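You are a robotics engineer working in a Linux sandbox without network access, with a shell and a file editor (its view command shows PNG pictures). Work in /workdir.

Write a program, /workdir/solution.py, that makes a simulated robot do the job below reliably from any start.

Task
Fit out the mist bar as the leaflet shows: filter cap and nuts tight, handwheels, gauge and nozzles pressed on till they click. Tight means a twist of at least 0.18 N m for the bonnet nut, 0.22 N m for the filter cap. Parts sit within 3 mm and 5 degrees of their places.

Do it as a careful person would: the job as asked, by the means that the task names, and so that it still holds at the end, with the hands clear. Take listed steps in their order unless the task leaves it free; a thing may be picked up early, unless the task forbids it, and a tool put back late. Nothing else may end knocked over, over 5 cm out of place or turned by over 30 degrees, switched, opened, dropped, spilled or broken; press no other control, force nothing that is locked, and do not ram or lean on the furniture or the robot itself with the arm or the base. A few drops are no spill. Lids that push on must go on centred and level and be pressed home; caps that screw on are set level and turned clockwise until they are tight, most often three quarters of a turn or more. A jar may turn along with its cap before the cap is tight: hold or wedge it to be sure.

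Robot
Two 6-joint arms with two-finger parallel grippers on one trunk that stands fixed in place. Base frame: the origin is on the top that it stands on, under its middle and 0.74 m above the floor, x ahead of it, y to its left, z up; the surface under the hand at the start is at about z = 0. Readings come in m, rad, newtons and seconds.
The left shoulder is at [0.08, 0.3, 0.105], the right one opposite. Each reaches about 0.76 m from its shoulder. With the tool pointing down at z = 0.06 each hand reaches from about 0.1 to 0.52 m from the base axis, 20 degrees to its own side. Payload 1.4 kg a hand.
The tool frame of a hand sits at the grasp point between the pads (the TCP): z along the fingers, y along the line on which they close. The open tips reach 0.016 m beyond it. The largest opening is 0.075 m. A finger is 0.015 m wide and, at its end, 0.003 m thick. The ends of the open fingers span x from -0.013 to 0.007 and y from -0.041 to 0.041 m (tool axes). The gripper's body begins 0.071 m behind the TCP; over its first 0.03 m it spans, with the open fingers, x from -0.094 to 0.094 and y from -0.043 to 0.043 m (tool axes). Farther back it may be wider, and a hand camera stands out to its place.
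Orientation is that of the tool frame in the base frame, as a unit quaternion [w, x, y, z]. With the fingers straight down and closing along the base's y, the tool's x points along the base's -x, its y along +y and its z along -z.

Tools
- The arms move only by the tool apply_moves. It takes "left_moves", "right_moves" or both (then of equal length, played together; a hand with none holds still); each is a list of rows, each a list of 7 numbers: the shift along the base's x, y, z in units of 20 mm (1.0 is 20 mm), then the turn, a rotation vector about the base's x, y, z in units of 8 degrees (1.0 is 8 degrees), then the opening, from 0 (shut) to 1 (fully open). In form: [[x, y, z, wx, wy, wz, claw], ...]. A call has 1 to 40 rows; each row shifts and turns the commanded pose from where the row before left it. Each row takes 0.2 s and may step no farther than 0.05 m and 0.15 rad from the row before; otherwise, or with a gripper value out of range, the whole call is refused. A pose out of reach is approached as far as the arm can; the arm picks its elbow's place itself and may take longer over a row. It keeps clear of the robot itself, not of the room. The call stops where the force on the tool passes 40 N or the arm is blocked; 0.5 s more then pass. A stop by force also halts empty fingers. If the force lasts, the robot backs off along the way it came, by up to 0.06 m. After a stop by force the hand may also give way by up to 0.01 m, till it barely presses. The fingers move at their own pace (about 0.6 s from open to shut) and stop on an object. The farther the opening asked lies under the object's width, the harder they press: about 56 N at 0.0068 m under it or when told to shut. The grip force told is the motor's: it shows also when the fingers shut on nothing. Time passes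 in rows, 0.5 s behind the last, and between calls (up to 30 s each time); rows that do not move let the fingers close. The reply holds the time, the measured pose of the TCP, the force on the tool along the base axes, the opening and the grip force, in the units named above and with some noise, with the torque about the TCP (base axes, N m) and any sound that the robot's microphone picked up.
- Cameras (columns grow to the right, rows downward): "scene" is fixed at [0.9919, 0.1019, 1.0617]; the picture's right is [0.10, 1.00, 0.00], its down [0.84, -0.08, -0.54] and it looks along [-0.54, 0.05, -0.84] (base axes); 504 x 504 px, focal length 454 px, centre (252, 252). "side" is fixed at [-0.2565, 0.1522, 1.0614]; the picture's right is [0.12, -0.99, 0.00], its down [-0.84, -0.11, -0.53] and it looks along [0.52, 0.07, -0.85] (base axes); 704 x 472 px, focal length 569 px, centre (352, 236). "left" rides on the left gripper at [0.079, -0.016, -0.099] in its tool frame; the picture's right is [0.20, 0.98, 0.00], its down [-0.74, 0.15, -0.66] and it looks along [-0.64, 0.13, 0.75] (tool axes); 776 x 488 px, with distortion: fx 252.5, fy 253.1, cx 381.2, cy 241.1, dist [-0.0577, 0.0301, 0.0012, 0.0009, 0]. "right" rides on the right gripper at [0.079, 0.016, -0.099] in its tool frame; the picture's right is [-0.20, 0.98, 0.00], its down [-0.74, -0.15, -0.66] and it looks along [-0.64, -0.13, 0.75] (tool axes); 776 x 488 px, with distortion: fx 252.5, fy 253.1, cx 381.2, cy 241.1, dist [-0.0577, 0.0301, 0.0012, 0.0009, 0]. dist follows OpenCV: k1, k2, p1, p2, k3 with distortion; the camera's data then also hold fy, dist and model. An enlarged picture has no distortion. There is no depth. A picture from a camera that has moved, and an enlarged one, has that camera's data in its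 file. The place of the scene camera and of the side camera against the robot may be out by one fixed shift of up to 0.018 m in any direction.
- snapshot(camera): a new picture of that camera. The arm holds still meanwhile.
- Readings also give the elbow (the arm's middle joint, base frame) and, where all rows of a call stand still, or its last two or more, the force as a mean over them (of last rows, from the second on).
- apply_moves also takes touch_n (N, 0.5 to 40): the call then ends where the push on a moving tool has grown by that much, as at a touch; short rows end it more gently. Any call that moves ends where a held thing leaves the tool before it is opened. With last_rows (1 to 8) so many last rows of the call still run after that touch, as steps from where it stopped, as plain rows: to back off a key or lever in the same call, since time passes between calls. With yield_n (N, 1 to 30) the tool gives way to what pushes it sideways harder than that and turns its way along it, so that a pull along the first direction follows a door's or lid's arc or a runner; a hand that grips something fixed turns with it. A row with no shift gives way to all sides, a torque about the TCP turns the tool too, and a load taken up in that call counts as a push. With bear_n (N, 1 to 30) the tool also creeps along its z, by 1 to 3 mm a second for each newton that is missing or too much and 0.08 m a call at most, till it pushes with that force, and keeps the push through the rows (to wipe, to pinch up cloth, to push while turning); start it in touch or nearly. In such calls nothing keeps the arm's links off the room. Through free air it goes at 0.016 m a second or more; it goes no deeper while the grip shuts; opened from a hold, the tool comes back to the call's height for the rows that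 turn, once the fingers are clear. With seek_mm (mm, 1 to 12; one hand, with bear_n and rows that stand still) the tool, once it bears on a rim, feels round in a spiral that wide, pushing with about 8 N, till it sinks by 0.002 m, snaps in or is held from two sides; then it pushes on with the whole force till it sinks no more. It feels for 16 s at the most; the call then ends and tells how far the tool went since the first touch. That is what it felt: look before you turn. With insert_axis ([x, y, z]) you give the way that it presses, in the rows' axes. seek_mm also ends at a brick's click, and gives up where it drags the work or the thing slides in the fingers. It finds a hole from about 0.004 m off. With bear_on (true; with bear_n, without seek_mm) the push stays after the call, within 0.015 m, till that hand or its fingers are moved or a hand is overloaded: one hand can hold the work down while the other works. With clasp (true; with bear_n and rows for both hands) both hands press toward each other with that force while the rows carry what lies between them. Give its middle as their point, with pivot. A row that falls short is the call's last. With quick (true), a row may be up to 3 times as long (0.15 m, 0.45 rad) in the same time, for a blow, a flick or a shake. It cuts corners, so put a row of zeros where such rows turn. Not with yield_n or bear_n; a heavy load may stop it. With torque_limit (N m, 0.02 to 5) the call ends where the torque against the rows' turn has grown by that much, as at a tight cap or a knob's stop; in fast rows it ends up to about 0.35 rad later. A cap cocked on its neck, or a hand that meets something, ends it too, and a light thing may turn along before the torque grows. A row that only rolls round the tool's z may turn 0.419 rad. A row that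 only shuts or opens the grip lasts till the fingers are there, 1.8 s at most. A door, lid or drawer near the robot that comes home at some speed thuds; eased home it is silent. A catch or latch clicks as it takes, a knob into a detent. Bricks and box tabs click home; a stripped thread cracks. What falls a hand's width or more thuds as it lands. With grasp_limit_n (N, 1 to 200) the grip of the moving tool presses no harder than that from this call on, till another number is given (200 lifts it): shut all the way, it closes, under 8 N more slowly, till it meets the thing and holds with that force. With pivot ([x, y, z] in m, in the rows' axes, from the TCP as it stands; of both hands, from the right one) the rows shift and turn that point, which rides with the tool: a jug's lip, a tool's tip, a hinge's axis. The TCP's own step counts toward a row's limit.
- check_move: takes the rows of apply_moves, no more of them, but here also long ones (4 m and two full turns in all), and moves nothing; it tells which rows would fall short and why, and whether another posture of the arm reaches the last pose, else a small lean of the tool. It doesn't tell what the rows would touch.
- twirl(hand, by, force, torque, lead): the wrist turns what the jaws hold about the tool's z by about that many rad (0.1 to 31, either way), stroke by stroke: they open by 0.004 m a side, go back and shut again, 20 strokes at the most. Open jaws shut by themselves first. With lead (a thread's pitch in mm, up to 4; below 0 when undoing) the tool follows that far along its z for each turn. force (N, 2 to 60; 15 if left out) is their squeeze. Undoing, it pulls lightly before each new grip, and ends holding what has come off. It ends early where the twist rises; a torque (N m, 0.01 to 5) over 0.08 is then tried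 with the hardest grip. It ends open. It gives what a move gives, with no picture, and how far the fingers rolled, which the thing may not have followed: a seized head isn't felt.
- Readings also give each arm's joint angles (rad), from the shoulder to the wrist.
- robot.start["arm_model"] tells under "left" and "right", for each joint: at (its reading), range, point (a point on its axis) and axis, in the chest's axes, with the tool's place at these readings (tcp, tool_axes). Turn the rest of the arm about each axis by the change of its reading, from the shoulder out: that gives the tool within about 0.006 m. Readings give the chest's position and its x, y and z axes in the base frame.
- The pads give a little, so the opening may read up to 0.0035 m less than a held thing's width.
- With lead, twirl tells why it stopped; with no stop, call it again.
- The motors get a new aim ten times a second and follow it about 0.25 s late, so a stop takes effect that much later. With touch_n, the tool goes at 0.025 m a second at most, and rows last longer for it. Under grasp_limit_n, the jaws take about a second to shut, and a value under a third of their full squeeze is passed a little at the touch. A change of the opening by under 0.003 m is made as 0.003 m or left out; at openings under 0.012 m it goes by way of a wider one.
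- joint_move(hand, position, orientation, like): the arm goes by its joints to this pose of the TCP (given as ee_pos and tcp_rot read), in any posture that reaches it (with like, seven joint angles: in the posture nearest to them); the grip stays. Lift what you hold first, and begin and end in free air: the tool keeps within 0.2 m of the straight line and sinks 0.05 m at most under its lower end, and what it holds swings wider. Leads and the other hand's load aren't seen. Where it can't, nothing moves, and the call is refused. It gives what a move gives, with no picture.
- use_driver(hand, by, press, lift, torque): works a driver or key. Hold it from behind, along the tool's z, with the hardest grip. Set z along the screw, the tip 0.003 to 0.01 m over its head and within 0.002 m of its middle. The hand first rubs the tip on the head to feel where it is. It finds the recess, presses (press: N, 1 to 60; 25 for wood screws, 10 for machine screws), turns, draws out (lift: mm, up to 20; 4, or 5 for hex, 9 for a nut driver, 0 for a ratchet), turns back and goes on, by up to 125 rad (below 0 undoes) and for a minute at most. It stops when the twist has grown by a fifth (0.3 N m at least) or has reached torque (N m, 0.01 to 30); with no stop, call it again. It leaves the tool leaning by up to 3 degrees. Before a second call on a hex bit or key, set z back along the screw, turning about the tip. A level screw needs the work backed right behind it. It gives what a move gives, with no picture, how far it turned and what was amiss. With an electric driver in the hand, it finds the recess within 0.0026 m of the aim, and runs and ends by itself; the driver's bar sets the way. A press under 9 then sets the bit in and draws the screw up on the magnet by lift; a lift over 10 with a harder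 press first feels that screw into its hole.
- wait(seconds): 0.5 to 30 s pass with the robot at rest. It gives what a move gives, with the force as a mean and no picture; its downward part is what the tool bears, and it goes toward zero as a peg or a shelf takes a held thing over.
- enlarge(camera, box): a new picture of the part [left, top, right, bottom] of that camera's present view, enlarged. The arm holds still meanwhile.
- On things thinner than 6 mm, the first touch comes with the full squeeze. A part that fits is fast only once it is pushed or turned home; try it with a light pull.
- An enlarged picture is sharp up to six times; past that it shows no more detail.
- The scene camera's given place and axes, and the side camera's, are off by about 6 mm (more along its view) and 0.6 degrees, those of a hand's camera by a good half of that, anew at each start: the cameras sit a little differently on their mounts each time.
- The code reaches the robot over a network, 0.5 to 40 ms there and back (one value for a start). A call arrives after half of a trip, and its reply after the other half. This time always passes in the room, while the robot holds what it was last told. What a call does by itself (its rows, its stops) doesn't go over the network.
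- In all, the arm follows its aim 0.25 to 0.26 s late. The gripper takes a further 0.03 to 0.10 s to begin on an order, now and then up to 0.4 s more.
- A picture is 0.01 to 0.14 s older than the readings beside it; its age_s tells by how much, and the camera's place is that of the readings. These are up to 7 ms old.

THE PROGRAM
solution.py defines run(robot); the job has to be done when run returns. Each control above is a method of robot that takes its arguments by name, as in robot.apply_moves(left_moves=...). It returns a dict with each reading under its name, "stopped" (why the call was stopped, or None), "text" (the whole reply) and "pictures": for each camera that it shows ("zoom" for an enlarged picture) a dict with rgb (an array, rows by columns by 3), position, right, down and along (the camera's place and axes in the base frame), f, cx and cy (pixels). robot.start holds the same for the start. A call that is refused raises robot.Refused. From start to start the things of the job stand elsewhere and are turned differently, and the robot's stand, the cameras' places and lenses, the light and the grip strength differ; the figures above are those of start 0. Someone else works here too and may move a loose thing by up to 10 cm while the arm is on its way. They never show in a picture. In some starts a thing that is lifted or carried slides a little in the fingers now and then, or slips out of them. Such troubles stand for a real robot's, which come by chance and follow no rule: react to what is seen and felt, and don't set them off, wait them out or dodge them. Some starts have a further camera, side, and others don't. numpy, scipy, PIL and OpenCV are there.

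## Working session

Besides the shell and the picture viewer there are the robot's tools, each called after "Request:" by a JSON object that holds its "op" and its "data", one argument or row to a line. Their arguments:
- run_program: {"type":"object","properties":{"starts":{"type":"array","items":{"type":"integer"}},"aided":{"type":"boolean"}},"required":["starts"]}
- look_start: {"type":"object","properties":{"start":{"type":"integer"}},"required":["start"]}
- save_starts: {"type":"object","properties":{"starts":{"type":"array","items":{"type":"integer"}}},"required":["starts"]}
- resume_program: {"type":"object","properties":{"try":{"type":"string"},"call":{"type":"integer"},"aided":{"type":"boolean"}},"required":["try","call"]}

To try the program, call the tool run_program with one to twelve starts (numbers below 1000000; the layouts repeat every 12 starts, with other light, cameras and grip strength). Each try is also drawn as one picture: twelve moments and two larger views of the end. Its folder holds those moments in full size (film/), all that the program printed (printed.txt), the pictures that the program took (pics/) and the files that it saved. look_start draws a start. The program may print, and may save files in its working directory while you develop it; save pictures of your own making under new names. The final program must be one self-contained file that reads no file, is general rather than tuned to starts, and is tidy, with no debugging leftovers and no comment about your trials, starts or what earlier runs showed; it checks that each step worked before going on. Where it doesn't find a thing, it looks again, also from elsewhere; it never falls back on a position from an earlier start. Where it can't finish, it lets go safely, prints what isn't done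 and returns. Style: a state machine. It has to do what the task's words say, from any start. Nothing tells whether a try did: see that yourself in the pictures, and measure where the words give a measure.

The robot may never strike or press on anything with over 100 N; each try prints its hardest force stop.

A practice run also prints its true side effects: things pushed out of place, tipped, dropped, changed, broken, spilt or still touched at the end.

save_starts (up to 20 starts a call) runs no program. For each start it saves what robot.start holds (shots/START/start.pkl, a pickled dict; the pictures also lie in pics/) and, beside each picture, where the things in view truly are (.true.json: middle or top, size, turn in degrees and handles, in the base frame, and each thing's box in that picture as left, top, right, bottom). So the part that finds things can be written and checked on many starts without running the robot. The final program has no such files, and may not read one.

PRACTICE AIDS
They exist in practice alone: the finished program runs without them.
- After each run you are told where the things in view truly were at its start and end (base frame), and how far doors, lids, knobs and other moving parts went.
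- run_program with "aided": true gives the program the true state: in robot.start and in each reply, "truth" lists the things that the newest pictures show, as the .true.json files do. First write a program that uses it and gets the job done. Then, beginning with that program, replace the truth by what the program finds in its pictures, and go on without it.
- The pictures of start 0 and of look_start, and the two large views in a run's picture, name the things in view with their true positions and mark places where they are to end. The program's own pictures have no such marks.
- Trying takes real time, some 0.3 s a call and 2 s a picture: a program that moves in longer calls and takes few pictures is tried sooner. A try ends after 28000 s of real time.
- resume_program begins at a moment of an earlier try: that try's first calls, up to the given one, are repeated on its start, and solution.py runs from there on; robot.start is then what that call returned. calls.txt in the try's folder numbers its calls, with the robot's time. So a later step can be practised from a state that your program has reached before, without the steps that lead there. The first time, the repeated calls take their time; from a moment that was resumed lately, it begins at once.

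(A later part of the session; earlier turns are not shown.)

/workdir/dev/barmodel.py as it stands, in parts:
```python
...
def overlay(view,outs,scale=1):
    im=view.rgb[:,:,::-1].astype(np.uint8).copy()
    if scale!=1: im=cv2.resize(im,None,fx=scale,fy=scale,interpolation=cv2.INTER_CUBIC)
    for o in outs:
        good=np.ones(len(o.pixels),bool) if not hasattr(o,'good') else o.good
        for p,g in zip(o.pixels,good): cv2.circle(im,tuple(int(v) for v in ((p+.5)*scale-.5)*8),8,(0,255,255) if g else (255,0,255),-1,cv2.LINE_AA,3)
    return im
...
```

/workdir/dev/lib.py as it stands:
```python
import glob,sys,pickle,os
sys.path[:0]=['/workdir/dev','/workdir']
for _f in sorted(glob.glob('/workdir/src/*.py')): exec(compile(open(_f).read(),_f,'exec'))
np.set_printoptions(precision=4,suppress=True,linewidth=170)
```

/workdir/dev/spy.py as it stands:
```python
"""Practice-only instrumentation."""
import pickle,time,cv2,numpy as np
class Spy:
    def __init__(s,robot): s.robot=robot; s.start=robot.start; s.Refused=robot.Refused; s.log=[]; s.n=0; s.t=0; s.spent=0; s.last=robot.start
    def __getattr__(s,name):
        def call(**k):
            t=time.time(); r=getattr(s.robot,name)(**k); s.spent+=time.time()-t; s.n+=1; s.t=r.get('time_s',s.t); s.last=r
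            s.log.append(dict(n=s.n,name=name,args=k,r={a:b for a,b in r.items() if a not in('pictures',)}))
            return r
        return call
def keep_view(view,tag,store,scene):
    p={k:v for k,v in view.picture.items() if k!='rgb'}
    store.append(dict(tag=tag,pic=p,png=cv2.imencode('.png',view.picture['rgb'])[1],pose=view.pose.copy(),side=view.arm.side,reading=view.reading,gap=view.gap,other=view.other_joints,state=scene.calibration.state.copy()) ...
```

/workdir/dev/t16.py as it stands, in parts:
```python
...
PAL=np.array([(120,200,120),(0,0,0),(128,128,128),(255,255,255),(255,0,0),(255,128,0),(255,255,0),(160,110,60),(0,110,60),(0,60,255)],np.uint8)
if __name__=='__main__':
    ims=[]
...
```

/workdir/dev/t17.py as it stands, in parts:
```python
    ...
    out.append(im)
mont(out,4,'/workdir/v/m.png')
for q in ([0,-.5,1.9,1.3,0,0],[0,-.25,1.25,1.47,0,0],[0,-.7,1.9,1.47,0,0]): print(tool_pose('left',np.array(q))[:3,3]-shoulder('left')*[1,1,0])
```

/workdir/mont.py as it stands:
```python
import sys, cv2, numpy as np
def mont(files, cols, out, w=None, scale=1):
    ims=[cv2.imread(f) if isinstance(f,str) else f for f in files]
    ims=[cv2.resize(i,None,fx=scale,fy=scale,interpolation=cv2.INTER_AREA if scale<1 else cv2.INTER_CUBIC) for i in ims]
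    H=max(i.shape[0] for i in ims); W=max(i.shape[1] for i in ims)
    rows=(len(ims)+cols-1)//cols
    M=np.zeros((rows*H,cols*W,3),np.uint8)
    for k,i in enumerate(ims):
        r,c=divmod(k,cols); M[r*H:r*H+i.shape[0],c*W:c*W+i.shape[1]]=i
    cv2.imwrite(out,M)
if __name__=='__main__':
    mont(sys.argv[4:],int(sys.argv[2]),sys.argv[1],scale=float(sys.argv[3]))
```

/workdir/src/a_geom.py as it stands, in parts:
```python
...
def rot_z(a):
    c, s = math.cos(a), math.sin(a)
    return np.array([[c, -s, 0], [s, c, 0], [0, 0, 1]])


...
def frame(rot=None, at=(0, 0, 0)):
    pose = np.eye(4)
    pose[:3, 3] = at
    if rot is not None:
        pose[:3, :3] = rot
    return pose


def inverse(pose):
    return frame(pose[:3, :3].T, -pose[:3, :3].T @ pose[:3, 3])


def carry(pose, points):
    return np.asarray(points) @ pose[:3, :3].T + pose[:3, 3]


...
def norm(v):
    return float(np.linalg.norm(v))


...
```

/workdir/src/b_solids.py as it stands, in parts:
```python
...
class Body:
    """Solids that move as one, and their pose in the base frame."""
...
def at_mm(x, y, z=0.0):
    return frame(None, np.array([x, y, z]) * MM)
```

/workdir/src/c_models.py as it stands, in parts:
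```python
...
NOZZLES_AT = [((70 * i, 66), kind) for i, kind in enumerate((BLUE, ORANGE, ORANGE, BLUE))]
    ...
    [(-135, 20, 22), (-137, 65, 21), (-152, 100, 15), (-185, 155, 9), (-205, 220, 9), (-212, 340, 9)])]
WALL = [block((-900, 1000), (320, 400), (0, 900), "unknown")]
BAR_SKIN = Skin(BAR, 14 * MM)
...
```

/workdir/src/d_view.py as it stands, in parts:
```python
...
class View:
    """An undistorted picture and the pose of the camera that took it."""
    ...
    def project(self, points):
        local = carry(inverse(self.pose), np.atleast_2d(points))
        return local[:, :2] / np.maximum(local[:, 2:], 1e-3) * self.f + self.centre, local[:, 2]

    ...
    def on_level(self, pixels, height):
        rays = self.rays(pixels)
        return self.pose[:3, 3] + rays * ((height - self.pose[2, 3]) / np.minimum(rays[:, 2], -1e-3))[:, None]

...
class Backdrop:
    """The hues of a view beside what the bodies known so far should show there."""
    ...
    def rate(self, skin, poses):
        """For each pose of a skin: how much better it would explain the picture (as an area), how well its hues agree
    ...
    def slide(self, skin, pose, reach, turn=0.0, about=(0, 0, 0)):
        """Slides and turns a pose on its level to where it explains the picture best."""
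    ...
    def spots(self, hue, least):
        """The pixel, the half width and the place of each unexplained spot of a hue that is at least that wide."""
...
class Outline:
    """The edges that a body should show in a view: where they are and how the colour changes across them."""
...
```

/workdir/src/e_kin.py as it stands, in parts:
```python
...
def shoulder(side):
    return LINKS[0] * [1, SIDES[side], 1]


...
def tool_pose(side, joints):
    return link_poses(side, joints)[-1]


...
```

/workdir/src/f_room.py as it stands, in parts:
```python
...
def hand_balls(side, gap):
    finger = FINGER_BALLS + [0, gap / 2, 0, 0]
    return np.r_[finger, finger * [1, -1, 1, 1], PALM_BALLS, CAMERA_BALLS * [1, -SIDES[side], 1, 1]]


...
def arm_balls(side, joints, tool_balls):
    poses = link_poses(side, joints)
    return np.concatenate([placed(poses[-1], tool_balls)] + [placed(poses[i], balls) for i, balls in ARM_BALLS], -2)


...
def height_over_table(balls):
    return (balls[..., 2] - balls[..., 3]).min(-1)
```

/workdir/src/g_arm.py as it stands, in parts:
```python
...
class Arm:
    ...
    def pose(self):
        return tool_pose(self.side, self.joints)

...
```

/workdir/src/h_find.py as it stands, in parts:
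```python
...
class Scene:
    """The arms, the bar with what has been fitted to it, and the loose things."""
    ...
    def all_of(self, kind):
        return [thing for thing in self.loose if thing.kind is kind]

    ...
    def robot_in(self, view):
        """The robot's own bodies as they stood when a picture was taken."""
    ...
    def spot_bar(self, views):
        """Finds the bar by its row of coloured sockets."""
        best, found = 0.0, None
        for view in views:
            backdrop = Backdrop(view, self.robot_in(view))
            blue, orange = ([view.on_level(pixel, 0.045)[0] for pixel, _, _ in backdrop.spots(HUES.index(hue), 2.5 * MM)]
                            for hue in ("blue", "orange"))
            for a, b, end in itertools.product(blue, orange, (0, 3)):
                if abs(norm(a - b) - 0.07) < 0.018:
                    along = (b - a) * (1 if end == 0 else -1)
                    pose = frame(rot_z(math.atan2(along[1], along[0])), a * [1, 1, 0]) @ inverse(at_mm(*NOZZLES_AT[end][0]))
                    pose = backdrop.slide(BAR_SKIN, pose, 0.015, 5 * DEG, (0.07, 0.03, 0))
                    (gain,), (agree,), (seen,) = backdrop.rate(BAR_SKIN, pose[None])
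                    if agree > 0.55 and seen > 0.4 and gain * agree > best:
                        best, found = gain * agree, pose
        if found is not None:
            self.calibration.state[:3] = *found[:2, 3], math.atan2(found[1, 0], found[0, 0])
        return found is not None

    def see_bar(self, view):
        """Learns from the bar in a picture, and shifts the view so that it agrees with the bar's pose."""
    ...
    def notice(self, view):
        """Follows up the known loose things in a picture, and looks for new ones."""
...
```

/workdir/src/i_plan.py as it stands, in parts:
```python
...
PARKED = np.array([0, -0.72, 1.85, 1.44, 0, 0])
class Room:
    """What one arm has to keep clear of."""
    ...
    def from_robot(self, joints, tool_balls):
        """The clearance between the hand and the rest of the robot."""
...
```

```bash
cd /workdir; sed -i 's/PARKED = np.array(\[0, -0.5, 1.9, 1.3, 0, 0\])/PARKED = np.array([0, -0.72, 1.85, 1.44, 0, 0])/' src/i_plan.py
cd dev; python -c "
from lib import *
class F: pass
print(tool_pose('left',PARKED)[:3,3]-shoulder('left')*[1,1,0])
for s in (2,5,7,11):
    F.start=pickle.load(open(f'/workdir/shots/{s}/start.pkl','rb'))
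    sc=Scene(F); B=pickle.load(open('bars.pkl','rb'))[s][0][2]; sc.calibration.state[:3]=*B[:2,3],math.atan2(B[1,0],B[0,0])
    for a in sc.arms:
        b=arm_balls(a.side,np.linspace(a.joints,PARKED,5),hand_balls(a.side,.075)); y=carry(inverse(B),b[...,:3])[...,1]+b[...,3]
        print(s,a.side,a.pose[:3,3],y.max(1),height_over_table(b[:,:176]),Room(sc,a).from_robot(PARKED,hand_balls(a.side,.075)))
"
```

```text
[0.1348 0.     0.2365]
2 left [0.3978 0.2941 0.1183] [ 0.0411  0.0026 -0.0431 -0.0917 -0.139 ] [0.1017 0.1578 0.1964 0.2166 0.2191] 0.03931050076510194
2 right [ 0.3981 -0.294   0.1253] [0.46   0.4235 0.3797 0.3327 0.2869] [0.1087 0.1633 0.2001 0.2184 0.2191] 0.03931050076510194
5 left [0.3974 0.2934 0.1169] [0.4587 0.4233 0.3802 0.3335 0.2873] [0.1003 0.1567 0.1956 0.2162 0.2191] 0.03931050076510194
5 right [ 0.3981 -0.2944  0.1248] [ 0.04    0.0012 -0.0446 -0.093  -0.1397] [0.1082 0.163  0.1999 0.2184 0.2191] 0.03931050076510194
7 left [0.3971 0.2944 0.1174] [ 0.0341 -0.0042 -0.0499 -0.0987 -0.1462] [0.1008 0.1571 0.1959 0.2163 0.2191] 0.03931050076510194
7 right [ 0.3978 -0.2942  0.1252] [0.4512 0.4145 0.3704 0.3231 0.277 ] [0.1086 0.1632 0.2001 0.2184 0.2191] 0.03931050076510194
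11 left [0.3971 0.2939 0.1175] [0.4966 0.461  0.4177 0.3709 0.3246] [0.1009 0.1572 0.196  0.2164 0.2191] 0.03931050076510194
11 right [ 0.1833 -0.5284  0.1249] [-0.2353 -0.1745 -0.1265 -0.1012 -0.1016] [0.1084 0.1437 0.1731 0.198  0.2191] 0.03931050076510194
```

Request:
{"op": "run_program", "data": {
  "starts": [3,11]
}}

```text
start 3: the program crashed; ended at 43 s after 20 calls; force stops 0; side effects: none; picture: runs/012_start3/film.png
truly, at the start (base frame, m): valve cartridge middle [0.494, -0.529, 0.029], turned 173.0 degrees; valve cartridge middle [0.34, -0.651, 0.029], turned 0.0 degrees; valve cartridge middle [0.314, -0.561, 0.029], turned -149.0 degrees; valve cartridge middle [0.25, -0.559, 0.029], turned -121.0 degrees; filter screen middle [0.571, -0.01, 0.031], turned 50.0 degrees; sealing ring middle [0.433, -0.03, 0.031], turned -88.0 degrees; bonnet nut middle [0.348, -0.049, 0.008], turned -43.0 degrees; red handwheel middle [0.11, -0.456, 0.008], turned 112.0 degrees; blue mist nozzle middle [0.278, -0.413, 0.014], turned -180.0 degrees; bonnet nut middle [0.122, -0.169, 0.008], turned -6.0 degrees; red handwheel middle [0.148, -0.039, 0.008], turned -177.0 degrees; orange mist nozzle middle [0.467, -0.401, 0.009], turned 25.0 degrees; bonnet nut middle [0.274, -0.634, 0.008], turned 93.0 degrees; red handwheel middle [0.242, -0.271, 0.008], turned 74.0 degrees; orange mist nozzle middle [0.133, -0.583, 0.009], turned -20.0 degrees; bonnet nut middle [0.566, -0.681, 0.008], turned -5.0 degrees
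truly, at the end (base frame, m): valve cartridge middle [0.494, -0.529, 0.029], turned 173.0 degrees; valve cartridge middle [0.34, -0.651, 0.029], turned 0.0 degrees; valve cartridge middle [0.314, -0.561, 0.029], turned -149.0 degrees; valve cartridge middle [0.25, -0.559, 0.029], turned -121.0 degrees; filter screen middle [0.571, -0.01, 0.031], turned 50.0 degrees; sealing ring middle [0.433, -0.03, 0.031], turned -88.0 degrees; bonnet nut middle [0.348, -0.049, 0.008], turned -43.0 degrees; red handwheel middle [0.11, -0.456, 0.008], turned 112.0 degrees; blue mist nozzle middle [0.278, -0.413, 0.014], turned -180.0 degrees; bonnet nut middle [0.122, -0.169, 0.008], turned -6.0 degrees; red handwheel middle [0.148, -0.039, 0.008], turned -177.0 degrees; orange mist nozzle middle [0.467, -0.401, 0.009], turned 25.0 degrees; bonnet nut middle [0.274, -0.634, 0.008], turned 93.0 degrees; red handwheel middle [0.242, -0.271, 0.008], turned 74.0 degrees; orange mist nozzle middle [0.133, -0.583, 0.009], turned -20.0 degrees; bonnet nut middle [0.566, -0.681, 0.008], turned -5.0 degrees
bar False [0. 0. 0.]
Traceback (most recent call last):
  File "solution.py", line 17, in run
    print('cal',sv.calibrate(),sc.calibration.state)
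                ~~~~~~~~~~~~^^
  File "/workdir/src/j_job.py", line 41, in calibrate
    for joints in self.bar_outlooks(Room(scene, arm), count):
                  ~~~~~~~~~~~~~~~~~^^^^^^^^^^^^^^^^^^^^^^^^^
  File "/workdir/src/j_job.py", line 29, in bar_outlooks
    joints = joints[np.argsort(-worth)[:max(count, min(8 * count, (worth > 0.55 * worth.max()).sum()))]]
                                                                                  ~~~~~~~~~^^
ValueError: zero-size array to reduction operation maximum which has no identity

start 11: the program crashed; ended at 43 s after 20 calls; force stops 0; side effects: none; picture: runs/012_start11/film.png
truly, at the start (base frame, m): valve cartridge middle [0.347, -0.313, 0.029], turned 34.0 degrees; valve cartridge middle [0.522, -0.421, 0.029], turned 149.0 degrees; valve cartridge middle [0.802, -0.44, 0.029], turned -35.0 degrees; valve cartridge middle [0.682, -0.376, 0.029], turned 36.0 degrees; filter screen middle [0.234, 0.168, 0.031], turned -73.0 degrees; sealing ring middle [0.186, 0.042, 0.031], turned -46.0 degrees; bonnet nut middle [0.294, -0.46, 0.008], turned 163.0 degrees; red handwheel middle [0.182, -0.299, 0.008], turned -64.0 degrees; blue mist nozzle middle [0.543, -0.333, 0.009], turned -66.0 degrees; bonnet nut middle [0.314, -0.543, 0.008], turned 20.0 degrees; red handwheel middle [0.207, -0.211, 0.008], turned 20.0 degrees; orange mist nozzle middle [0.66, -0.264, 0.009], turned -159.0 degrees; bonnet nut middle [0.297, -0.354, 0.008], turned -164.0 degrees; red handwheel middle [-0.068, -0.072, 0.008], turned -148.0 degrees; orange mist nozzle middle [0.442, -0.403, 0.009], turned -78.0 degrees; bonnet nut middle [0.463, -0.161, 0.008], turned 66.0 degrees
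truly, at the end (base frame, m): valve cartridge middle [0.347, -0.313, 0.029], turned 34.0 degrees; valve cartridge middle [0.522, -0.421, 0.029], turned 149.0 degrees; valve cartridge middle [0.802, -0.44, 0.029], turned -35.0 degrees; valve cartridge middle [0.682, -0.376, 0.029], turned 36.0 degrees; filter screen middle [0.234, 0.168, 0.031], turned -73.0 degrees; sealing ring middle [0.186, 0.042, 0.031], turned -46.0 degrees; bonnet nut middle [0.294, -0.46, 0.008], turned 163.0 degrees; red handwheel middle [0.182, -0.299, 0.008], turned -64.0 degrees; blue mist nozzle middle [0.543, -0.333, 0.009], turned -66.0 degrees; bonnet nut middle [0.314, -0.543, 0.008], turned 20.0 degrees; red handwheel middle [0.207, -0.211, 0.008], turned 20.0 degrees; orange mist nozzle middle [0.66, -0.264, 0.009], turned -159.0 degrees; bonnet nut middle [0.297, -0.354, 0.008], turned -164.0 degrees; red handwheel middle [-0.068, -0.072, 0.008], turned -148.0 degrees; orange mist nozzle middle [0.442, -0.403, 0.009], turned -78.0 degrees; bonnet nut middle [0.463, -0.161, 0.008], turned 66.0 degrees
bar False [0. 0. 0.]
Traceback (most recent call last):
  File "solution.py", line 17, in run
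    print('cal',sv.calibrate(),sc.calibration.state)
                ~~~~~~~~~~~~^^
  File "/workdir/src/j_job.py", line 41, in calibrate
    for joints in self.bar_outlooks(Room(scene, arm), count):
                  ~~~~~~~~~~~~~~~~~^^^^^^^^^^^^^^^^^^^^^^^^^
  File "/workdir/src/j_job.py", line 29, in bar_outlooks
    joints = joints[np.argsort(-worth)[:max(count, min(8 * count, (worth > 0.55 * worth.max()).sum()))]]
                                                                                  ~~~~~~~~~^^
ValueError: zero-size array to reduction operation maximum which has no identity
```

```bash
cd /workdir; cat > dev/rep.py <<'E'
from barmodel import *
import json,time
class Fake:
    class Refused(Exception): pass
def load(d):
    L=pickle.load(open(f'/workdir/runs/{d}/log.pkl','rb')); Fake.start=L['start']; sc=Scene(Fake); sc.calibration.state=L['state'].copy(); V=[]
    for e in L['views']:
        v=View(dict(e['pic'],rgb=cv2.imdecode(e['png'],1)),e['pose']); v.arm=sc.arms[e['side']=='right']; v.reading=e['reading']; v.gap=e['gap']; v.other_joints=e['other']; v.tag=e['tag']; v.e=e; V.append(v)
    return L,sc,V
def bgr(v): return v.picture['rgb'][:,:,::-1].copy()
E
cd dev; cat > t18.py <<'E'
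from rep import *
L,sc,V=load('012_start3'); L2,sc2,V2=load('012_start11')
v=V[1]; b=Backdrop(v,sc.robot_in(v)); print([[ (p.round(),round(s*1e3,1),pl.round(2)) for p,s,pl in b.spots(HUES.index(h),2.5*MM)] for h in ('blue','orange')])
im=PALETTE[b.paint].astype(np.uint8)[:,:,::-1].repeat(3,0).repeat(3,1)[:488,:776]
mont([bgr(V[1]),im,bgr(V2[0]),cv2.imread('/workdir/shots/11/pics/000_scene.png')[:488]],2,'/workdir/v/m.png',scale=.9)
E
rm -f ../v/m.png; python t18.py
```

```text
[[(array([271.,  79.]), np.float64(10.5), array([ 0.26, -0.42,  0.  ])), (array([403., 172.]), np.float64(11.5), array([ 0.5 , -0.29,  0.  ])), (array([281., 189.]), np.float64(11.8), array([ 0.48, -0.54, -0.  ]))], [(array([361., 176.]), np.float64(8.4), array([ 0.49, -0.37,  0.  ])), (array([319., 182.]), np.float64(7.6), array([ 0.48, -0.46,  0.  ])), (array([334., 186.]), np.float64(5.8), array([ 0.51, -0.44, -0.  ]))]]
```

View /workdir/v/m.png

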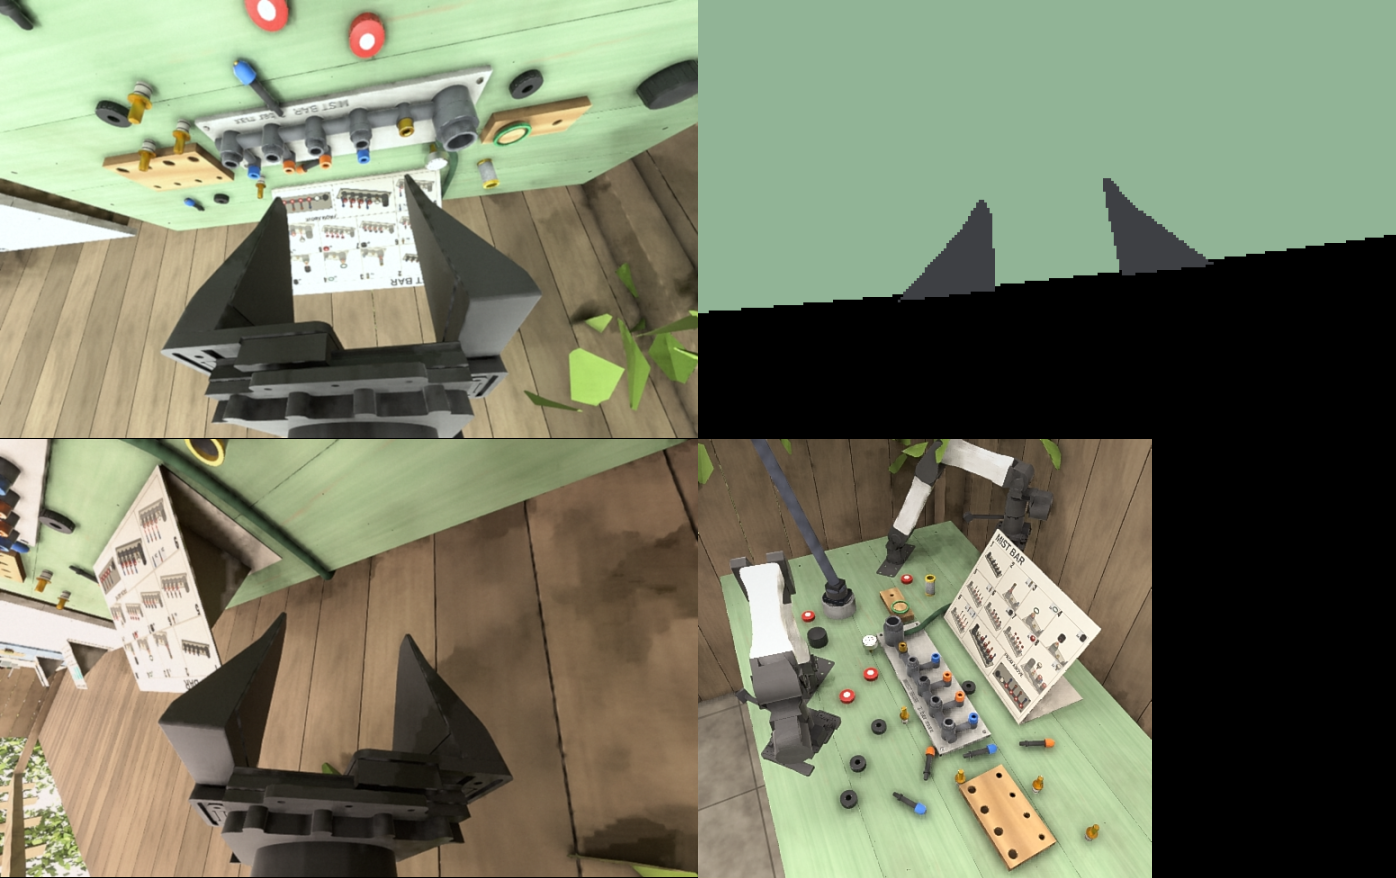

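```bash
cd /workdir; sed -i 's/WALL = \[block((-900, 1000), (320, 400), (0, 900), "unknown")\]/WALL = [block((-900, 1000), (480, 560), (0, 900), "unknown")]/' src/c_models.py; cd dev; cat > t18.py <<'E'
from rep import *
for d in ('012_start3','012_start11'):
  L,sc,V=load(d); print(pickle.load(open('bars.pkl','rb'))[int(d[9:])][0][2][:2,3])
  for view in V[:4]:
    backdrop=Backdrop(view,sc.robot_in(view))
    blue, orange = ([view.on_level(pixel, 0.045)[0] for pixel, _, _ in backdrop.spots(HUES.index(hue), 2.5 * MM)] for hue in ("blue", "orange"))
    for a, b, end in itertools.product(blue, orange, (0, 3)):
        if abs(norm(a - b) - 0.07) < 0.018:
            along = (b - a) * (1 if end == 0 else -1)
            pose = frame(rot_z(math.atan2(along[1], along[0])), a * [1, 1, 0]) @ inverse(at_mm(*NOZZLES_AT[end][0]))
            r0=np.array(backdrop.rate(BAR_SKIN, pose[None])).ravel()
            pose = backdrop.slide(BAR_SKIN, pose, 0.015, 5 * DEG, (0.07, 0.03, 0))
            print(view.arm.side,end,pose[:2,3],r0,np.array(backdrop.rate(BAR_SKIN, pose[None])).ravel())
E
python t18.py
```

```text
[ 0.3447 -0.282 ]
right 0 [ 0.3732 -0.2839] [0.0299 0.4069 1.    ] [0.0351 0.5184 1.    ]
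right 3 [ 0.4307 -0.4929] [-0.0055 -0.3385  1.    ] [ 0.0053 -0.1548  1.    ]
right 0 [ 0.4487 -0.513 ] [-0.0103 -0.3843  1.    ] [ 0.0025 -0.2504  1.    ]
right 3 [ 0.3732 -0.2847] [0.0257 0.3347 1.    ] [0.0348 0.5098 1.    ]
right 0 [ 0.4271 -0.4964] [-0.009  -0.3077  0.9129] [ 0.0057 -0.107   0.8196]
right 3 [ 0.3592 -0.2786] [0.0197 0.2509 0.9972] [0.0357 0.5331 1.    ]
right 0 [ 0.4356 -0.4969] [-0.0146 -0.4651  0.8119] [-0.0033 -0.2551  0.8104]
right 3 [ 0.3639 -0.2704] [0.0169 0.158  1.    ] [0.032  0.4539 1.    ]
right 0 [ 0.4292 -0.4959] [-0.0124 -0.3992  0.8353] [ 0.0002 -0.1865  0.8063]
right 3 [ 0.3593 -0.2784] [0.0267 0.3422 1.    ] [0.0358 0.5324 1.    ]
right 0 [ 0.3587 -0.2781] [0.0269 0.3499 0.9904] [0.0358 0.5338 1.    ]
right 3 [ 0.3981 -0.4895] [-0.0044 -0.3065  0.7985] [0.0091 0.0149 0.7813]
right 0 [ 0.3591 -0.2788] [0.0246 0.3089 1.    ] [0.0359 0.5392 0.9988]
right 3 [ 0.4676 -0.4924] [-0.0223 -0.5186  0.9689] [-0.0113 -0.3479  0.913 ]
[ 0.3128 -0.1649]
left 0 [ 0.2967 -0.1701] [0.0037 0.3103 0.1726] [0.0041 0.3607 0.1788]
left 3 [ 0.5112 -0.2876] [-0.0226 -0.6015  0.9304] [-0.0036 -0.2608  0.6125]
right 0 [ 0.3392 -0.1754] [0.0237 0.3917 0.7856] [0.0271 0.4397 0.8343]
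right 3 [ 0.541  -0.2386] [-0.0198 -0.5005  1.    ] [-0.0029 -0.2486  1.    ]
right 0 [ 0.553  -0.2428] [-0.0184 -0.5028  1.    ] [-0.0011 -0.1947  1.    ]
right 3 [ 0.3497 -0.182 ] [0.02   0.2791 0.8058] [0.0273 0.426  0.8633]
right 0 [ 0.3438 -0.1635] [0.0298 0.3794 1.    ] [0.0322 0.4422 1.    ]
right 3 [ 0.5533 -0.229 ] [-0.019  -0.5063  1.    ] [-0.0008 -0.2132  1.    ]
right 0 [ 0.5644 -0.2375] [-0.0186 -0.4986  0.9986] [-0.0028 -0.2458  0.9997]
right 3 [ 0.3326 -0.1552] [0.0296 0.3578 1.    ] [0.0323 0.4397 1.    ]
```

```bash
cd /workdir; sed -i 's/if agree > 0.55 and seen > 0.4 and gain \* agree > best/if agree > 0.3 and seen > 0.5 and gain * agree > best/' src/h_find.py; cd dev; cat > t18.py <<'E'
from rep import *
L,sc,V=load('012_start3'); sc.calibration.state[:]=0
t=time.time(); print(sc.spot_bar(V[:2]),sc.calibration.state[:3],time.time()-t)
for v in V[1::2]:
    t=time.time(); f=sc.see_bar(v); print(f and (f.match,f.points),sc.calibration.state[[0,1,2,*range(15,27)]],time.time()-t)
for v in V[1::2]:
    t=time.time(); f=sc.see_bar(v); sc.notice(v); print(time.time()-t,[len(sc.all_of(k)) for k in FIXTURES+PARTS],sc.unseen.mean())
for t in sc.loose: print(t.kind.name,t.middle,t.lying,round(t.blur*1e3,1),t.sightings)
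E
python t18.py
```

```text
True [ 0.3732 -0.2839 -1.6382] 0.30015993118286133
(np.float64(0.6087151511152551), 280.30283362594895) [ 0.3589 -0.2865 -1.6291 -0.0001  0.003   0.011   0.0059  0.0063 -0.009   0.0002  0.0001  0.0014  0.0002  0.0006 -0.0001] 0.1796855926513672
(np.float64(0.7543615062727758), 388.0422054487594) [ 0.3495 -0.2888 -1.5781 -0.0011  0.0003  0.0063  0.0219 -0.0036 -0.0524  0.001  -0.006  -0.0003 -0.001   0.0007  0.0012] 0.20728850364685059
(np.float64(0.5289788870827125), 271.9351894441964) [ 0.3465 -0.2939 -1.598  -0.002  -0.0011  0.0055  0.0279  0.0058 -0.0334  0.001  -0.0057 -0.0008 -0.0004  0.0001  0.0013] 0.07737088203430176
(np.float64(0.7808830916461355), 284.929386246967) [ 0.3451 -0.2928 -1.5894  0.0001  0.0005  0.0043  0.0296  0.0061 -0.0393  0.0009 -0.0049 -0.0014 -0.0001  0.0009  0.0013] 0.06929254531860352
(np.float64(0.683363300441685), 229.2521483590495) [ 0.345  -0.2911 -1.5823  0.0002  0.0027  0.0048  0.0295  0.0049 -0.0428 -0.     -0.0038 -0.0014 -0.0002  0.0013  0.0009] 0.06245827674865723
4.404796123504639 [0, 0, 0, 1, 0, 2, 3, 5, 2, 0, 1, 1] 0.9150257300430304
3.1718876361846924 [0, 0, 0, 1, 0, 2, 3, 5, 3, 0, 1, 1] 0.8545332490262311
2.855370044708252 [0, 1, 0, 1, 0, 2, 3, 6, 3, 1, 1, 2] 0.7990047430610979
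0.8352611064910889 [0, 1, 1, 1, 0, 2, 3, 8, 3, 1, 1, 2] 0.753517725053061
2.6833906173706055 [0, 1, 1, 1, 0, 2, 3, 8, 4, 1, 1, 2] 0.7121517547940353
cartridge [ 0.3053 -0.5651  0.0283] False 3.5 2
cartridge [ 0.24   -0.5624  0.0284] False 3.1 2
cartridge [ 0.4855 -0.5306  0.0278] False 4.8 3
filter screen [ 0.5646 -0.013   0.0309] False 6.2 2
filter cap [0.3857 0.1721 0.019 ] False 5.9 2
bonnet nut [ 0.3424 -0.0492  0.0081] False 3.6 2
bonnet nut [ 0.2655 -0.636   0.0078] False 3.7 2
bonnet nut [ 0.5597 -0.6829  0.0062] False 6.6 3
filter cap [ 0.6214 -0.4275  0.0266] True 6.2 3
bonnet nut [ 0.3091 -0.4221  0.0077] False 2.7 3
bonnet nut [ 0.5955 -0.2025  0.0179] True 5.5 3
handwheel [ 0.2339 -0.2729  0.0081] False 2.1 1
handwheel [ 0.1876 -0.3652  0.0076] False 2.0 0
blue nozzle [ 0.2785 -0.4204 -0.0008] True 2.5 3
orange nozzle [ 0.4645 -0.4101  0.0054] True 3.9 3
handwheel [ 0.1418 -0.0365  0.0082] False 2.7 1
big rack [ 0.3974 -0.6707  0.0119] False 5.1 1
bonnet nut [ 0.61   -0.4793  0.0184] True 6.0 1
gauge [ 0.4654 -0.153   0.0234] False 4.3 1
orange nozzle [ 0.1226 -0.5851  0.0092] True 2.9 1
ring rack [0.4259 0.0019 0.0171] False 4.7 0
bonnet nut [ 0.6392 -0.3497  0.008 ] False 6.1 0
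bonnet nut [ 0.6053 -0.3431  0.0181] True 5.5 1
handwheel [ 0.0994 -0.4587  0.0077] False 2.1 0
```

Request:
{"op": "run_program", "data": {
  "starts": [0,5]
}}

```text
start 0: the program ran to its end; ended at 167 s after 59 calls; force stops 0; side effects: none; picture: runs/013_start0/film.png
truly, at the start (base frame, m): valve cartridge middle [0.51, 0.036, 0.029], turned -9.0 degrees; valve cartridge middle [0.272, 0.087, 0.029], turned 44.0 degrees; valve cartridge middle [0.351, -0.147, 0.029], turned -65.0 degrees; valve cartridge middle [0.368, -0.069, 0.029], turned 32.0 degrees; filter screen middle [0.367, 0.513, 0.031], turned -134.0 degrees; sealing ring middle [0.75, 0.312, 0.031], turned -146.0 degrees; bonnet nut middle [0.292, 0.164, 0.008], turned -31.0 degrees; red handwheel middle [0.285, 0.283, 0.008], turned 165.0 degrees; blue mist nozzle middle [0.189, 0.042, 0.009], turned 128.0 degrees; bonnet nut middle [0.221, 0.127, 0.008], turned 142.0 degrees; red handwheel middle [0.522, 0.398, 0.008], turned 20.0 degrees; orange mist nozzle middle [0.415, -0.02, 0.009], turned -139.0 degrees; bonnet nut middle [0.155, -0.032, 0.008], turned -79.0 degrees; red handwheel middle [0.428, 0.277, 0.008], turned 141.0 degrees; orange mist nozzle middle [0.22, -0.012, 0.009], turned -20.0 degrees; bonnet nut middle [0.136, 0.209, 0.008], turned 161.0 degrees
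truly, at the end (base frame, m): valve cartridge middle [0.51, 0.036, 0.029], turned -9.0 degrees; valve cartridge middle [0.272, 0.087, 0.029], turned 44.0 degrees; valve cartridge middle [0.351, -0.147, 0.029], turned -65.0 degrees; valve cartridge middle [0.368, -0.069, 0.029], turned 32.0 degrees; filter screen middle [0.367, 0.513, 0.031], turned -134.0 degrees; sealing ring middle [0.75, 0.312, 0.031], turned -146.0 degrees; bonnet nut middle [0.292, 0.164, 0.008], turned -31.0 degrees; red handwheel middle [0.285, 0.283, 0.008], turned 165.0 degrees; blue mist nozzle middle [0.189, 0.042, 0.009], turned 128.0 degrees; bonnet nut middle [0.221, 0.127, 0.008], turned 142.0 degrees; red handwheel middle [0.522, 0.398, 0.008], turned 20.0 degrees; orange mist nozzle middle [0.415, -0.02, 0.009], turned -139.0 degrees; bonnet nut middle [0.155, -0.032, 0.008], turned -79.0 degrees; red handwheel middle [0.428, 0.277, 0.008], turned 141.0 degrees; orange mist nozzle middle [0.22, -0.012, 0.009], turned -20.0 degrees; bonnet nut middle [0.136, 0.209, 0.008], turned 161.0 degrees
arn left 16 (np.float64(0.84), 519)
 learn left 16 (np.float64(0.87), 419)
 learn left 16 (np.float64(0.94), 575)
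 learn left 16 (np.float64(0.85), 306)
 learn left 16 (np.float64(0.89), 362)
 learn right 4 (np.float64(0.94), 229)
 learn right 16 (np.float64(0.88), 661)
 learn right 4 (np.float64(0.95), 237)
 learn right 16 (np.float64(0.85), 380)
 learn right 4 (np.float64(0.91), 225)
 learn right 16 (np.float64(0.83), 386)
 learn left 4 (np.float64(0.97), 208)
 learn left 4 (np.float64(0.8), 190)
 learn left 4 (np.float64(0.98), 218)
 learn right 4 (np.float64(0.94), 230)
 learn right 4 (np.float64(0.95), 238)
 learn right 4 (np.float64(0.91), 227)
 learn left 16 (np.float64(0.82), 462)
 learn left 16 (np.float64(0.87), 402)
 learn left 16 (np.float64(0.84), 519)
 learn left 16 (np.float64(0.86), 417)
 learn left 16 (np.float64(0.94), 576)
 learn left 16 (np.float64(0.85), 307)
 learn left 16 (np.float64(0.89), 362)
 learn right 16 (np.float64(0.88), 662)
 learn right 16 (np.float64(0.84), 377)
 learn right 16 (np.float64(0.83), 386)
 learn left 16 (np.float64(0.82), 461)
 learn left 16 (np.float64(0.87), 405)
 learn left 16 (np.float64(0.84), 509)
 learn left 16 (np.float64(0.92), 427)
 learn left 16 (np.float64(0.94), 560)
 learn left 16 (np.float64(0.84), 306)
 learn left 16 (np.float64(0.88), 357)
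 learn right 16 (np.float64(0.9), 653)
 learn right 16 (np.float64(0.86), 364)
 learn right 16 (np.float64(0.85), 372)
cal True [ 0.4676  0.1862 -2.3555 -0.0025  0.0026  0.0077 -0.0096 -0.0119  0.068  -0.0081  0.0005  0.0008 -0.0044 -0.0025  0.0073  0.0005  0.0218 -0.0013  0.0028  0.0133  0.0023
  0.0051  0.0014 -0.0027  0.0023  0.0011  0.0054]
0 0.6 [1, 1, 0, 1, 0, 1, 4, 11, 4, 1, 1, 2] 83.3 65 44
 learn left 16 None
1 0.52 [1, 1, 0, 1, 0, 1, 4, 11, 4, 1, 1, 2] 103.6 75 52
 learn left 16 None
2 0.47 [1, 1, 0, 1, 0, 1, 4, 12, 6, 1, 1, 2] 111.6 81 56
 learn right 16 (np.float64(0.8), 319)
3 0.42 [1, 1, 0, 1, 0, 1, 4, 12, 6, 1, 1, 2] 120.7 86 61
 learn left 16 (np.float64(0.79), 132)
4 0.38 [1, 1, 0, 1, 2, 1, 4, 11, 6, 1, 1, 2] 130.1 92 65
 learn left 16 None
5 0.35 [1, 1, 0, 1, 2, 2, 4, 11, 6, 1, 1, 2] 138.4 97 69
 learn right 16 (np.float64(0.76), 249)
6 0.33 [1, 1, 0, 1, 2, 2, 4, 14, 6, 1, 1, 2] 142.7 101 71
 learn left 16 (np.float64(0.75), 40)
7 0.29 [1, 1, 0, 0, 2, 2, 4, 14, 7, 1, 1, 2] 154.3 107 76
 learn left 16 None
8 0.26 [1, 1, 0, 0, 2, 2, 4, 14, 7, 1, 1, 2] 163.9 113 80
 learn right 16 (np.float64(0.81), 328)
[1, 1, 0, 0, 2, 2, 4, 14, 7, 1, 2, 2]

start 5: the program ran to its end; ended at 146 s after 56 calls; force stops 0; side effects: none; picture: runs/013_start5/film.png
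truly, at the start (base frame, m): valve cartridge middle [0.827, -0.26, 0.029], turned -66.0 degrees; valve cartridge middle [0.784, -0.233, 0.029], turned -40.0 degrees; valve cartridge middle [0.622, -0.259, 0.029], turned 180.0 degrees; valve cartridge middle [0.58, -0.438, 0.029], turned -50.0 degrees; filter screen middle [0.364, 0.257, 0.031], turned 72.0 degrees; sealing ring middle [0.175, 0.059, 0.031], turned -45.0 degrees; bonnet nut middle [0.31, -0.515, 0.008], turned 113.0 degrees; red handwheel middle [0.204, -0.199, 0.008], turned 28.0 degrees; blue mist nozzle middle [0.397, -0.565, 0.009], turned -48.0 degrees; bonnet nut middle [0.364, -0.368, 0.008], turned 94.0 degrees; red handwheel middle [0.341, -0.277, 0.008], turned -55.0 degrees; orange mist nozzle middle [0.75, -0.285, 0.009], turned -4.0 degrees; bonnet nut middle [0.405, -0.311, 0.008], turned 47.0 degrees; red handwheel middle [0.261, -0.239, 0.008], turned -106.0 degrees; orange mist nozzle middle [0.652, -0.519, 0.009], turned 55.0 degrees; bonnet nut middle [0.42, -0.471, 0.008], turned 13.0 degrees
truly, at the end (base frame, m): valve cartridge middle [0.827, -0.26, 0.029], turned -66.0 degrees; valve cartridge middle [0.784, -0.233, 0.029], turned -40.0 degrees; valve cartridge middle [0.622, -0.259, 0.029], turned 180.0 degrees; valve cartridge middle [0.58, -0.438, 0.029], turned -50.0 degrees; filter screen middle [0.364, 0.257, 0.031], turned 72.0 degrees; sealing ring middle [0.175, 0.059, 0.031], turned -45.0 degrees; bonnet nut middle [0.31, -0.515, 0.008], turned 113.0 degrees; red handwheel middle [0.204, -0.199, 0.008], turned 28.0 degrees; blue mist nozzle middle [0.397, -0.565, 0.009], turned -48.0 degrees; bonnet nut middle [0.364, -0.368, 0.008], turned 94.0 degrees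; red handwheel middle [0.341, -0.277, 0.008], turned -55.0 degrees; orange mist nozzle middle [0.75, -0.285, 0.009], turned -4.0 degrees; bonnet nut middle [0.405, -0.311, 0.008], turned 47.0 degrees; red handwheel middle [0.261, -0.239, 0.008], turned -106.0 degrees; orange mist nozzle middle [0.652, -0.519, 0.009], turned 55.0 degrees; bonnet nut middle [0.42, -0.471, 0.008], turned 13.0 degrees
ight 16 (np.float64(0.8), 305)
 learn right 16 (np.float64(0.93), 509)
 learn right 16 (np.float64(0.77), 330)
 learn right 16 (np.float64(0.83), 505)
 learn right 16 (np.float64(0.79), 381)
 learn left 4 (np.float64(0.98), 244)
 learn left 16 (np.float64(0.65), 448)
 learn left 4 (np.float64(0.97), 235)
 learn left 16 (np.float64(0.76), 359)
 learn left 4 (np.float64(0.96), 232)
 learn left 16 (np.float64(0.75), 356)
 learn right 4 (np.float64(0.98), 240)
 learn right 4 (np.float64(0.85), 207)
 learn right 4 (np.float64(0.92), 224)
 learn left 4 (np.float64(0.98), 232)
 learn left 4 (np.float64(0.96), 233)
 learn left 4 (np.float64(0.96), 231)
 learn right 16 (np.float64(0.78), 397)
 learn right 16 (np.float64(0.87), 377)
 learn right 16 (np.float64(0.8), 305)
 learn right 16 (np.float64(0.93), 509)
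 learn right 16 (np.float64(0.77), 330)
 learn right 16 (np.float64(0.82), 502)
 learn right 16 (np.float64(0.79), 382)
 learn left 16 (np.float64(0.64), 442)
 learn left 16 (np.float64(0.77), 360)
 learn left 16 (np.float64(0.76), 366)
 learn right 16 (np.float64(0.78), 397)
 learn right 16 (np.float64(0.87), 364)
 learn right 16 (np.float64(0.83), 302)
 learn right 16 (np.float64(0.88), 472)
 learn right 16 (np.float64(0.77), 312)
 learn right 16 (np.float64(0.83), 453)
 learn right 16 (np.float64(0.78), 357)
 learn left 16 (np.float64(0.65), 421)
 learn left 16 (np.float64(0.77), 344)
 learn left 16 (np.float64(0.77), 346)
cal True [ 0.3852 -0.1768 -0.804  -0.005   0.0147 -0.0028 -0.031   0.0164  0.0173  0.0015 -0.0034 -0.0054 -0.0002  0.0107 -0.0064 -0.0145  0.0029  0.0053 -0.0021  0.021   0.0255
  0.0002 -0.0018 -0.0014  0.0006 -0.0003  0.004 ]
0 0.64 [1, 1, 0, 1, 0, 2, 2, 17, 3, 1, 0, 2] 79.2 66 42
 learn right 16 None
1 0.55 [1, 1, 0, 1, 0, 2, 2, 18, 3, 1, 1, 2] 102.8 76 52
 learn left 16 None
2 0.48 [1, 1, 0, 1, 0, 2, 2, 19, 4, 1, 1, 2] 108.3 81 54
 learn left 16 (np.float64(0.73), 216)
3 0.43 [1, 1, 1, 1, 0, 2, 1, 19, 5, 1, 1, 2] 116.6 87 58
 learn right 16 (np.float64(0.49), 63)
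4 0.38 [1, 1, 1, 1, 0, 2, 3, 20, 5, 1, 1, 2] 121.0 92 61
 learn left 16 (np.float64(0.84), 90)
5 0.34 [1, 1, 1, 1, 0, 2, 3, 20, 5, 1, 1, 2] 126.3 95 63
 learn left 16 None
6 0.32 [1, 1, 1, 1, 0, 2, 3, 20, 5, 1, 1, 2] 129.8 97 65
 learn right 16 None
7 0.3 [1, 1, 1, 1, 0, 2, 3, 19, 5, 1, 2, 2] 134.4 103 67
 learn left 16 (np.float64(0.65), 66)
8 0.25 [1, 1, 1, 1, 0, 2, 3, 19, 5, 1, 2, 2] 141.4 107 71
 learn left 16 (np.float64(0.81), 120)
[1, 1, 1, 1, 0, 2, 2, 19, 5, 1, 3, 2]
```

```bash
cd /workdir/dev; cat > t19.py <<'E'
from rep import *
def truth_of(s): return json.load(open(f'/workdir/shots/{s%12}/pics/000_scene.true.json'))['things']
def replay(d,crops):
    L,sc,V=load(d); T=truth_of(int(d.split('start')[1])); t0=time.time(); cur=[None]; meas=sc.measure
    def m2(view,thing,others):
        ok=meas(view,thing,others)
        if ok and not hasattr(thing,'born'): thing.born=(view,thing.pose.copy(),cur[0])
        return ok
    sc.measure=m2; hist=[]
    for i,v in enumerate([v for v in V[2:] if v.tag=='full']):
        cur[0]=i; sc.see_bar(v); sc.notice(v); hist.append(sum(min(len(sc.all_of(k)),k.count) for k in PARTS+FIXTURES))
    errs=[]; bad=[]
    for t in sc.loose:
        c=[norm(t.middle-x['centre']) for x in T if all(w in x['name'] for w in t.kind.name.split())]
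        if c and min(c)<.02: errs.append(min(c)); t.ok=True
        else: t.ok=False; bad.append(t)
    miss=[(x['name'],x['centre']) for x in T if not any(t.ok and norm(t.middle-x['centre'])<.02 for t in sc.loose)]
    print(d,'t%.0f'%(time.time()-t0),[len(sc.all_of(k)) for k in FIXTURES+PARTS],'err',np.round(np.percentile(errs,[50,100])*1e3,1),'found by view',hist,'missing',miss)
    for t in bad:
        if len(sc.all_of(t.kind))==t.kind.count and t.kind in FIXTURES+(CAP,GAUGE) and '-a' not in sys.argv: continue
        v,pose,i=t.born; im=overlay(v,[Outline(v,Body(t.solids,pose),[],3)]); (u,w),=v.project(carry(pose,t.kind.middle))[0]; r=int(np.clip(1.5*t.kind.reach*v.f/v.project(carry(pose,t.kind.middle))[1][0],40,200))
        im=cv2.resize(cv2.getRectSubPix(im,(2*r,2*r),(float(u),float(w))),(150,150),interpolation=cv2.INTER_AREA); cv2.putText(im,f'{t.kind.name[-6:]} {"L" if t.lying else "U" if t.pose[2,2]>0 else "D"} v{i} s{t.sightings}',(2,12),0,.42,(0,0,255)); crops.append(im)
    return sc
if __name__=='__main__':
    crops=[]
    for d in sys.argv[1:]:
        if d[0]!='-': replay(d,crops)
    if crops: mont(crops[:60],10,'/workdir/v/m.png')
E
rm -f ../v/m.png; python t19.py 013_start0 013_start5 -a
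```

```text
013_start0 t28 [1, 1, 0, 0, 3, 1, 4, 9, 5, 1, 2, 3] err [4.2 8.1] found by view [14, 15, 18, 18, 18, 18, 19, 21, 21, 21, 21, 21, 21, 22, 22, 22, 21, 21, 21] missing [('filter screen', [0.367, 0.513, 0.031]), ('sealing ring', [0.75, 0.312, 0.031])]
013_start5 t30 [1, 1, 1, 1, 3, 2, 2, 19, 4, 2, 3, 2] err [ 8.2 15.6] found by view [16, 17, 18, 18, 18, 19, 19, 19, 20, 18, 19, 19, 19, 21, 21, 21, 22, 22, 21] missing [('valve cartridge', [0.827, -0.26, 0.029]), ('valve cartridge', [0.784, -0.233, 0.029])]
```

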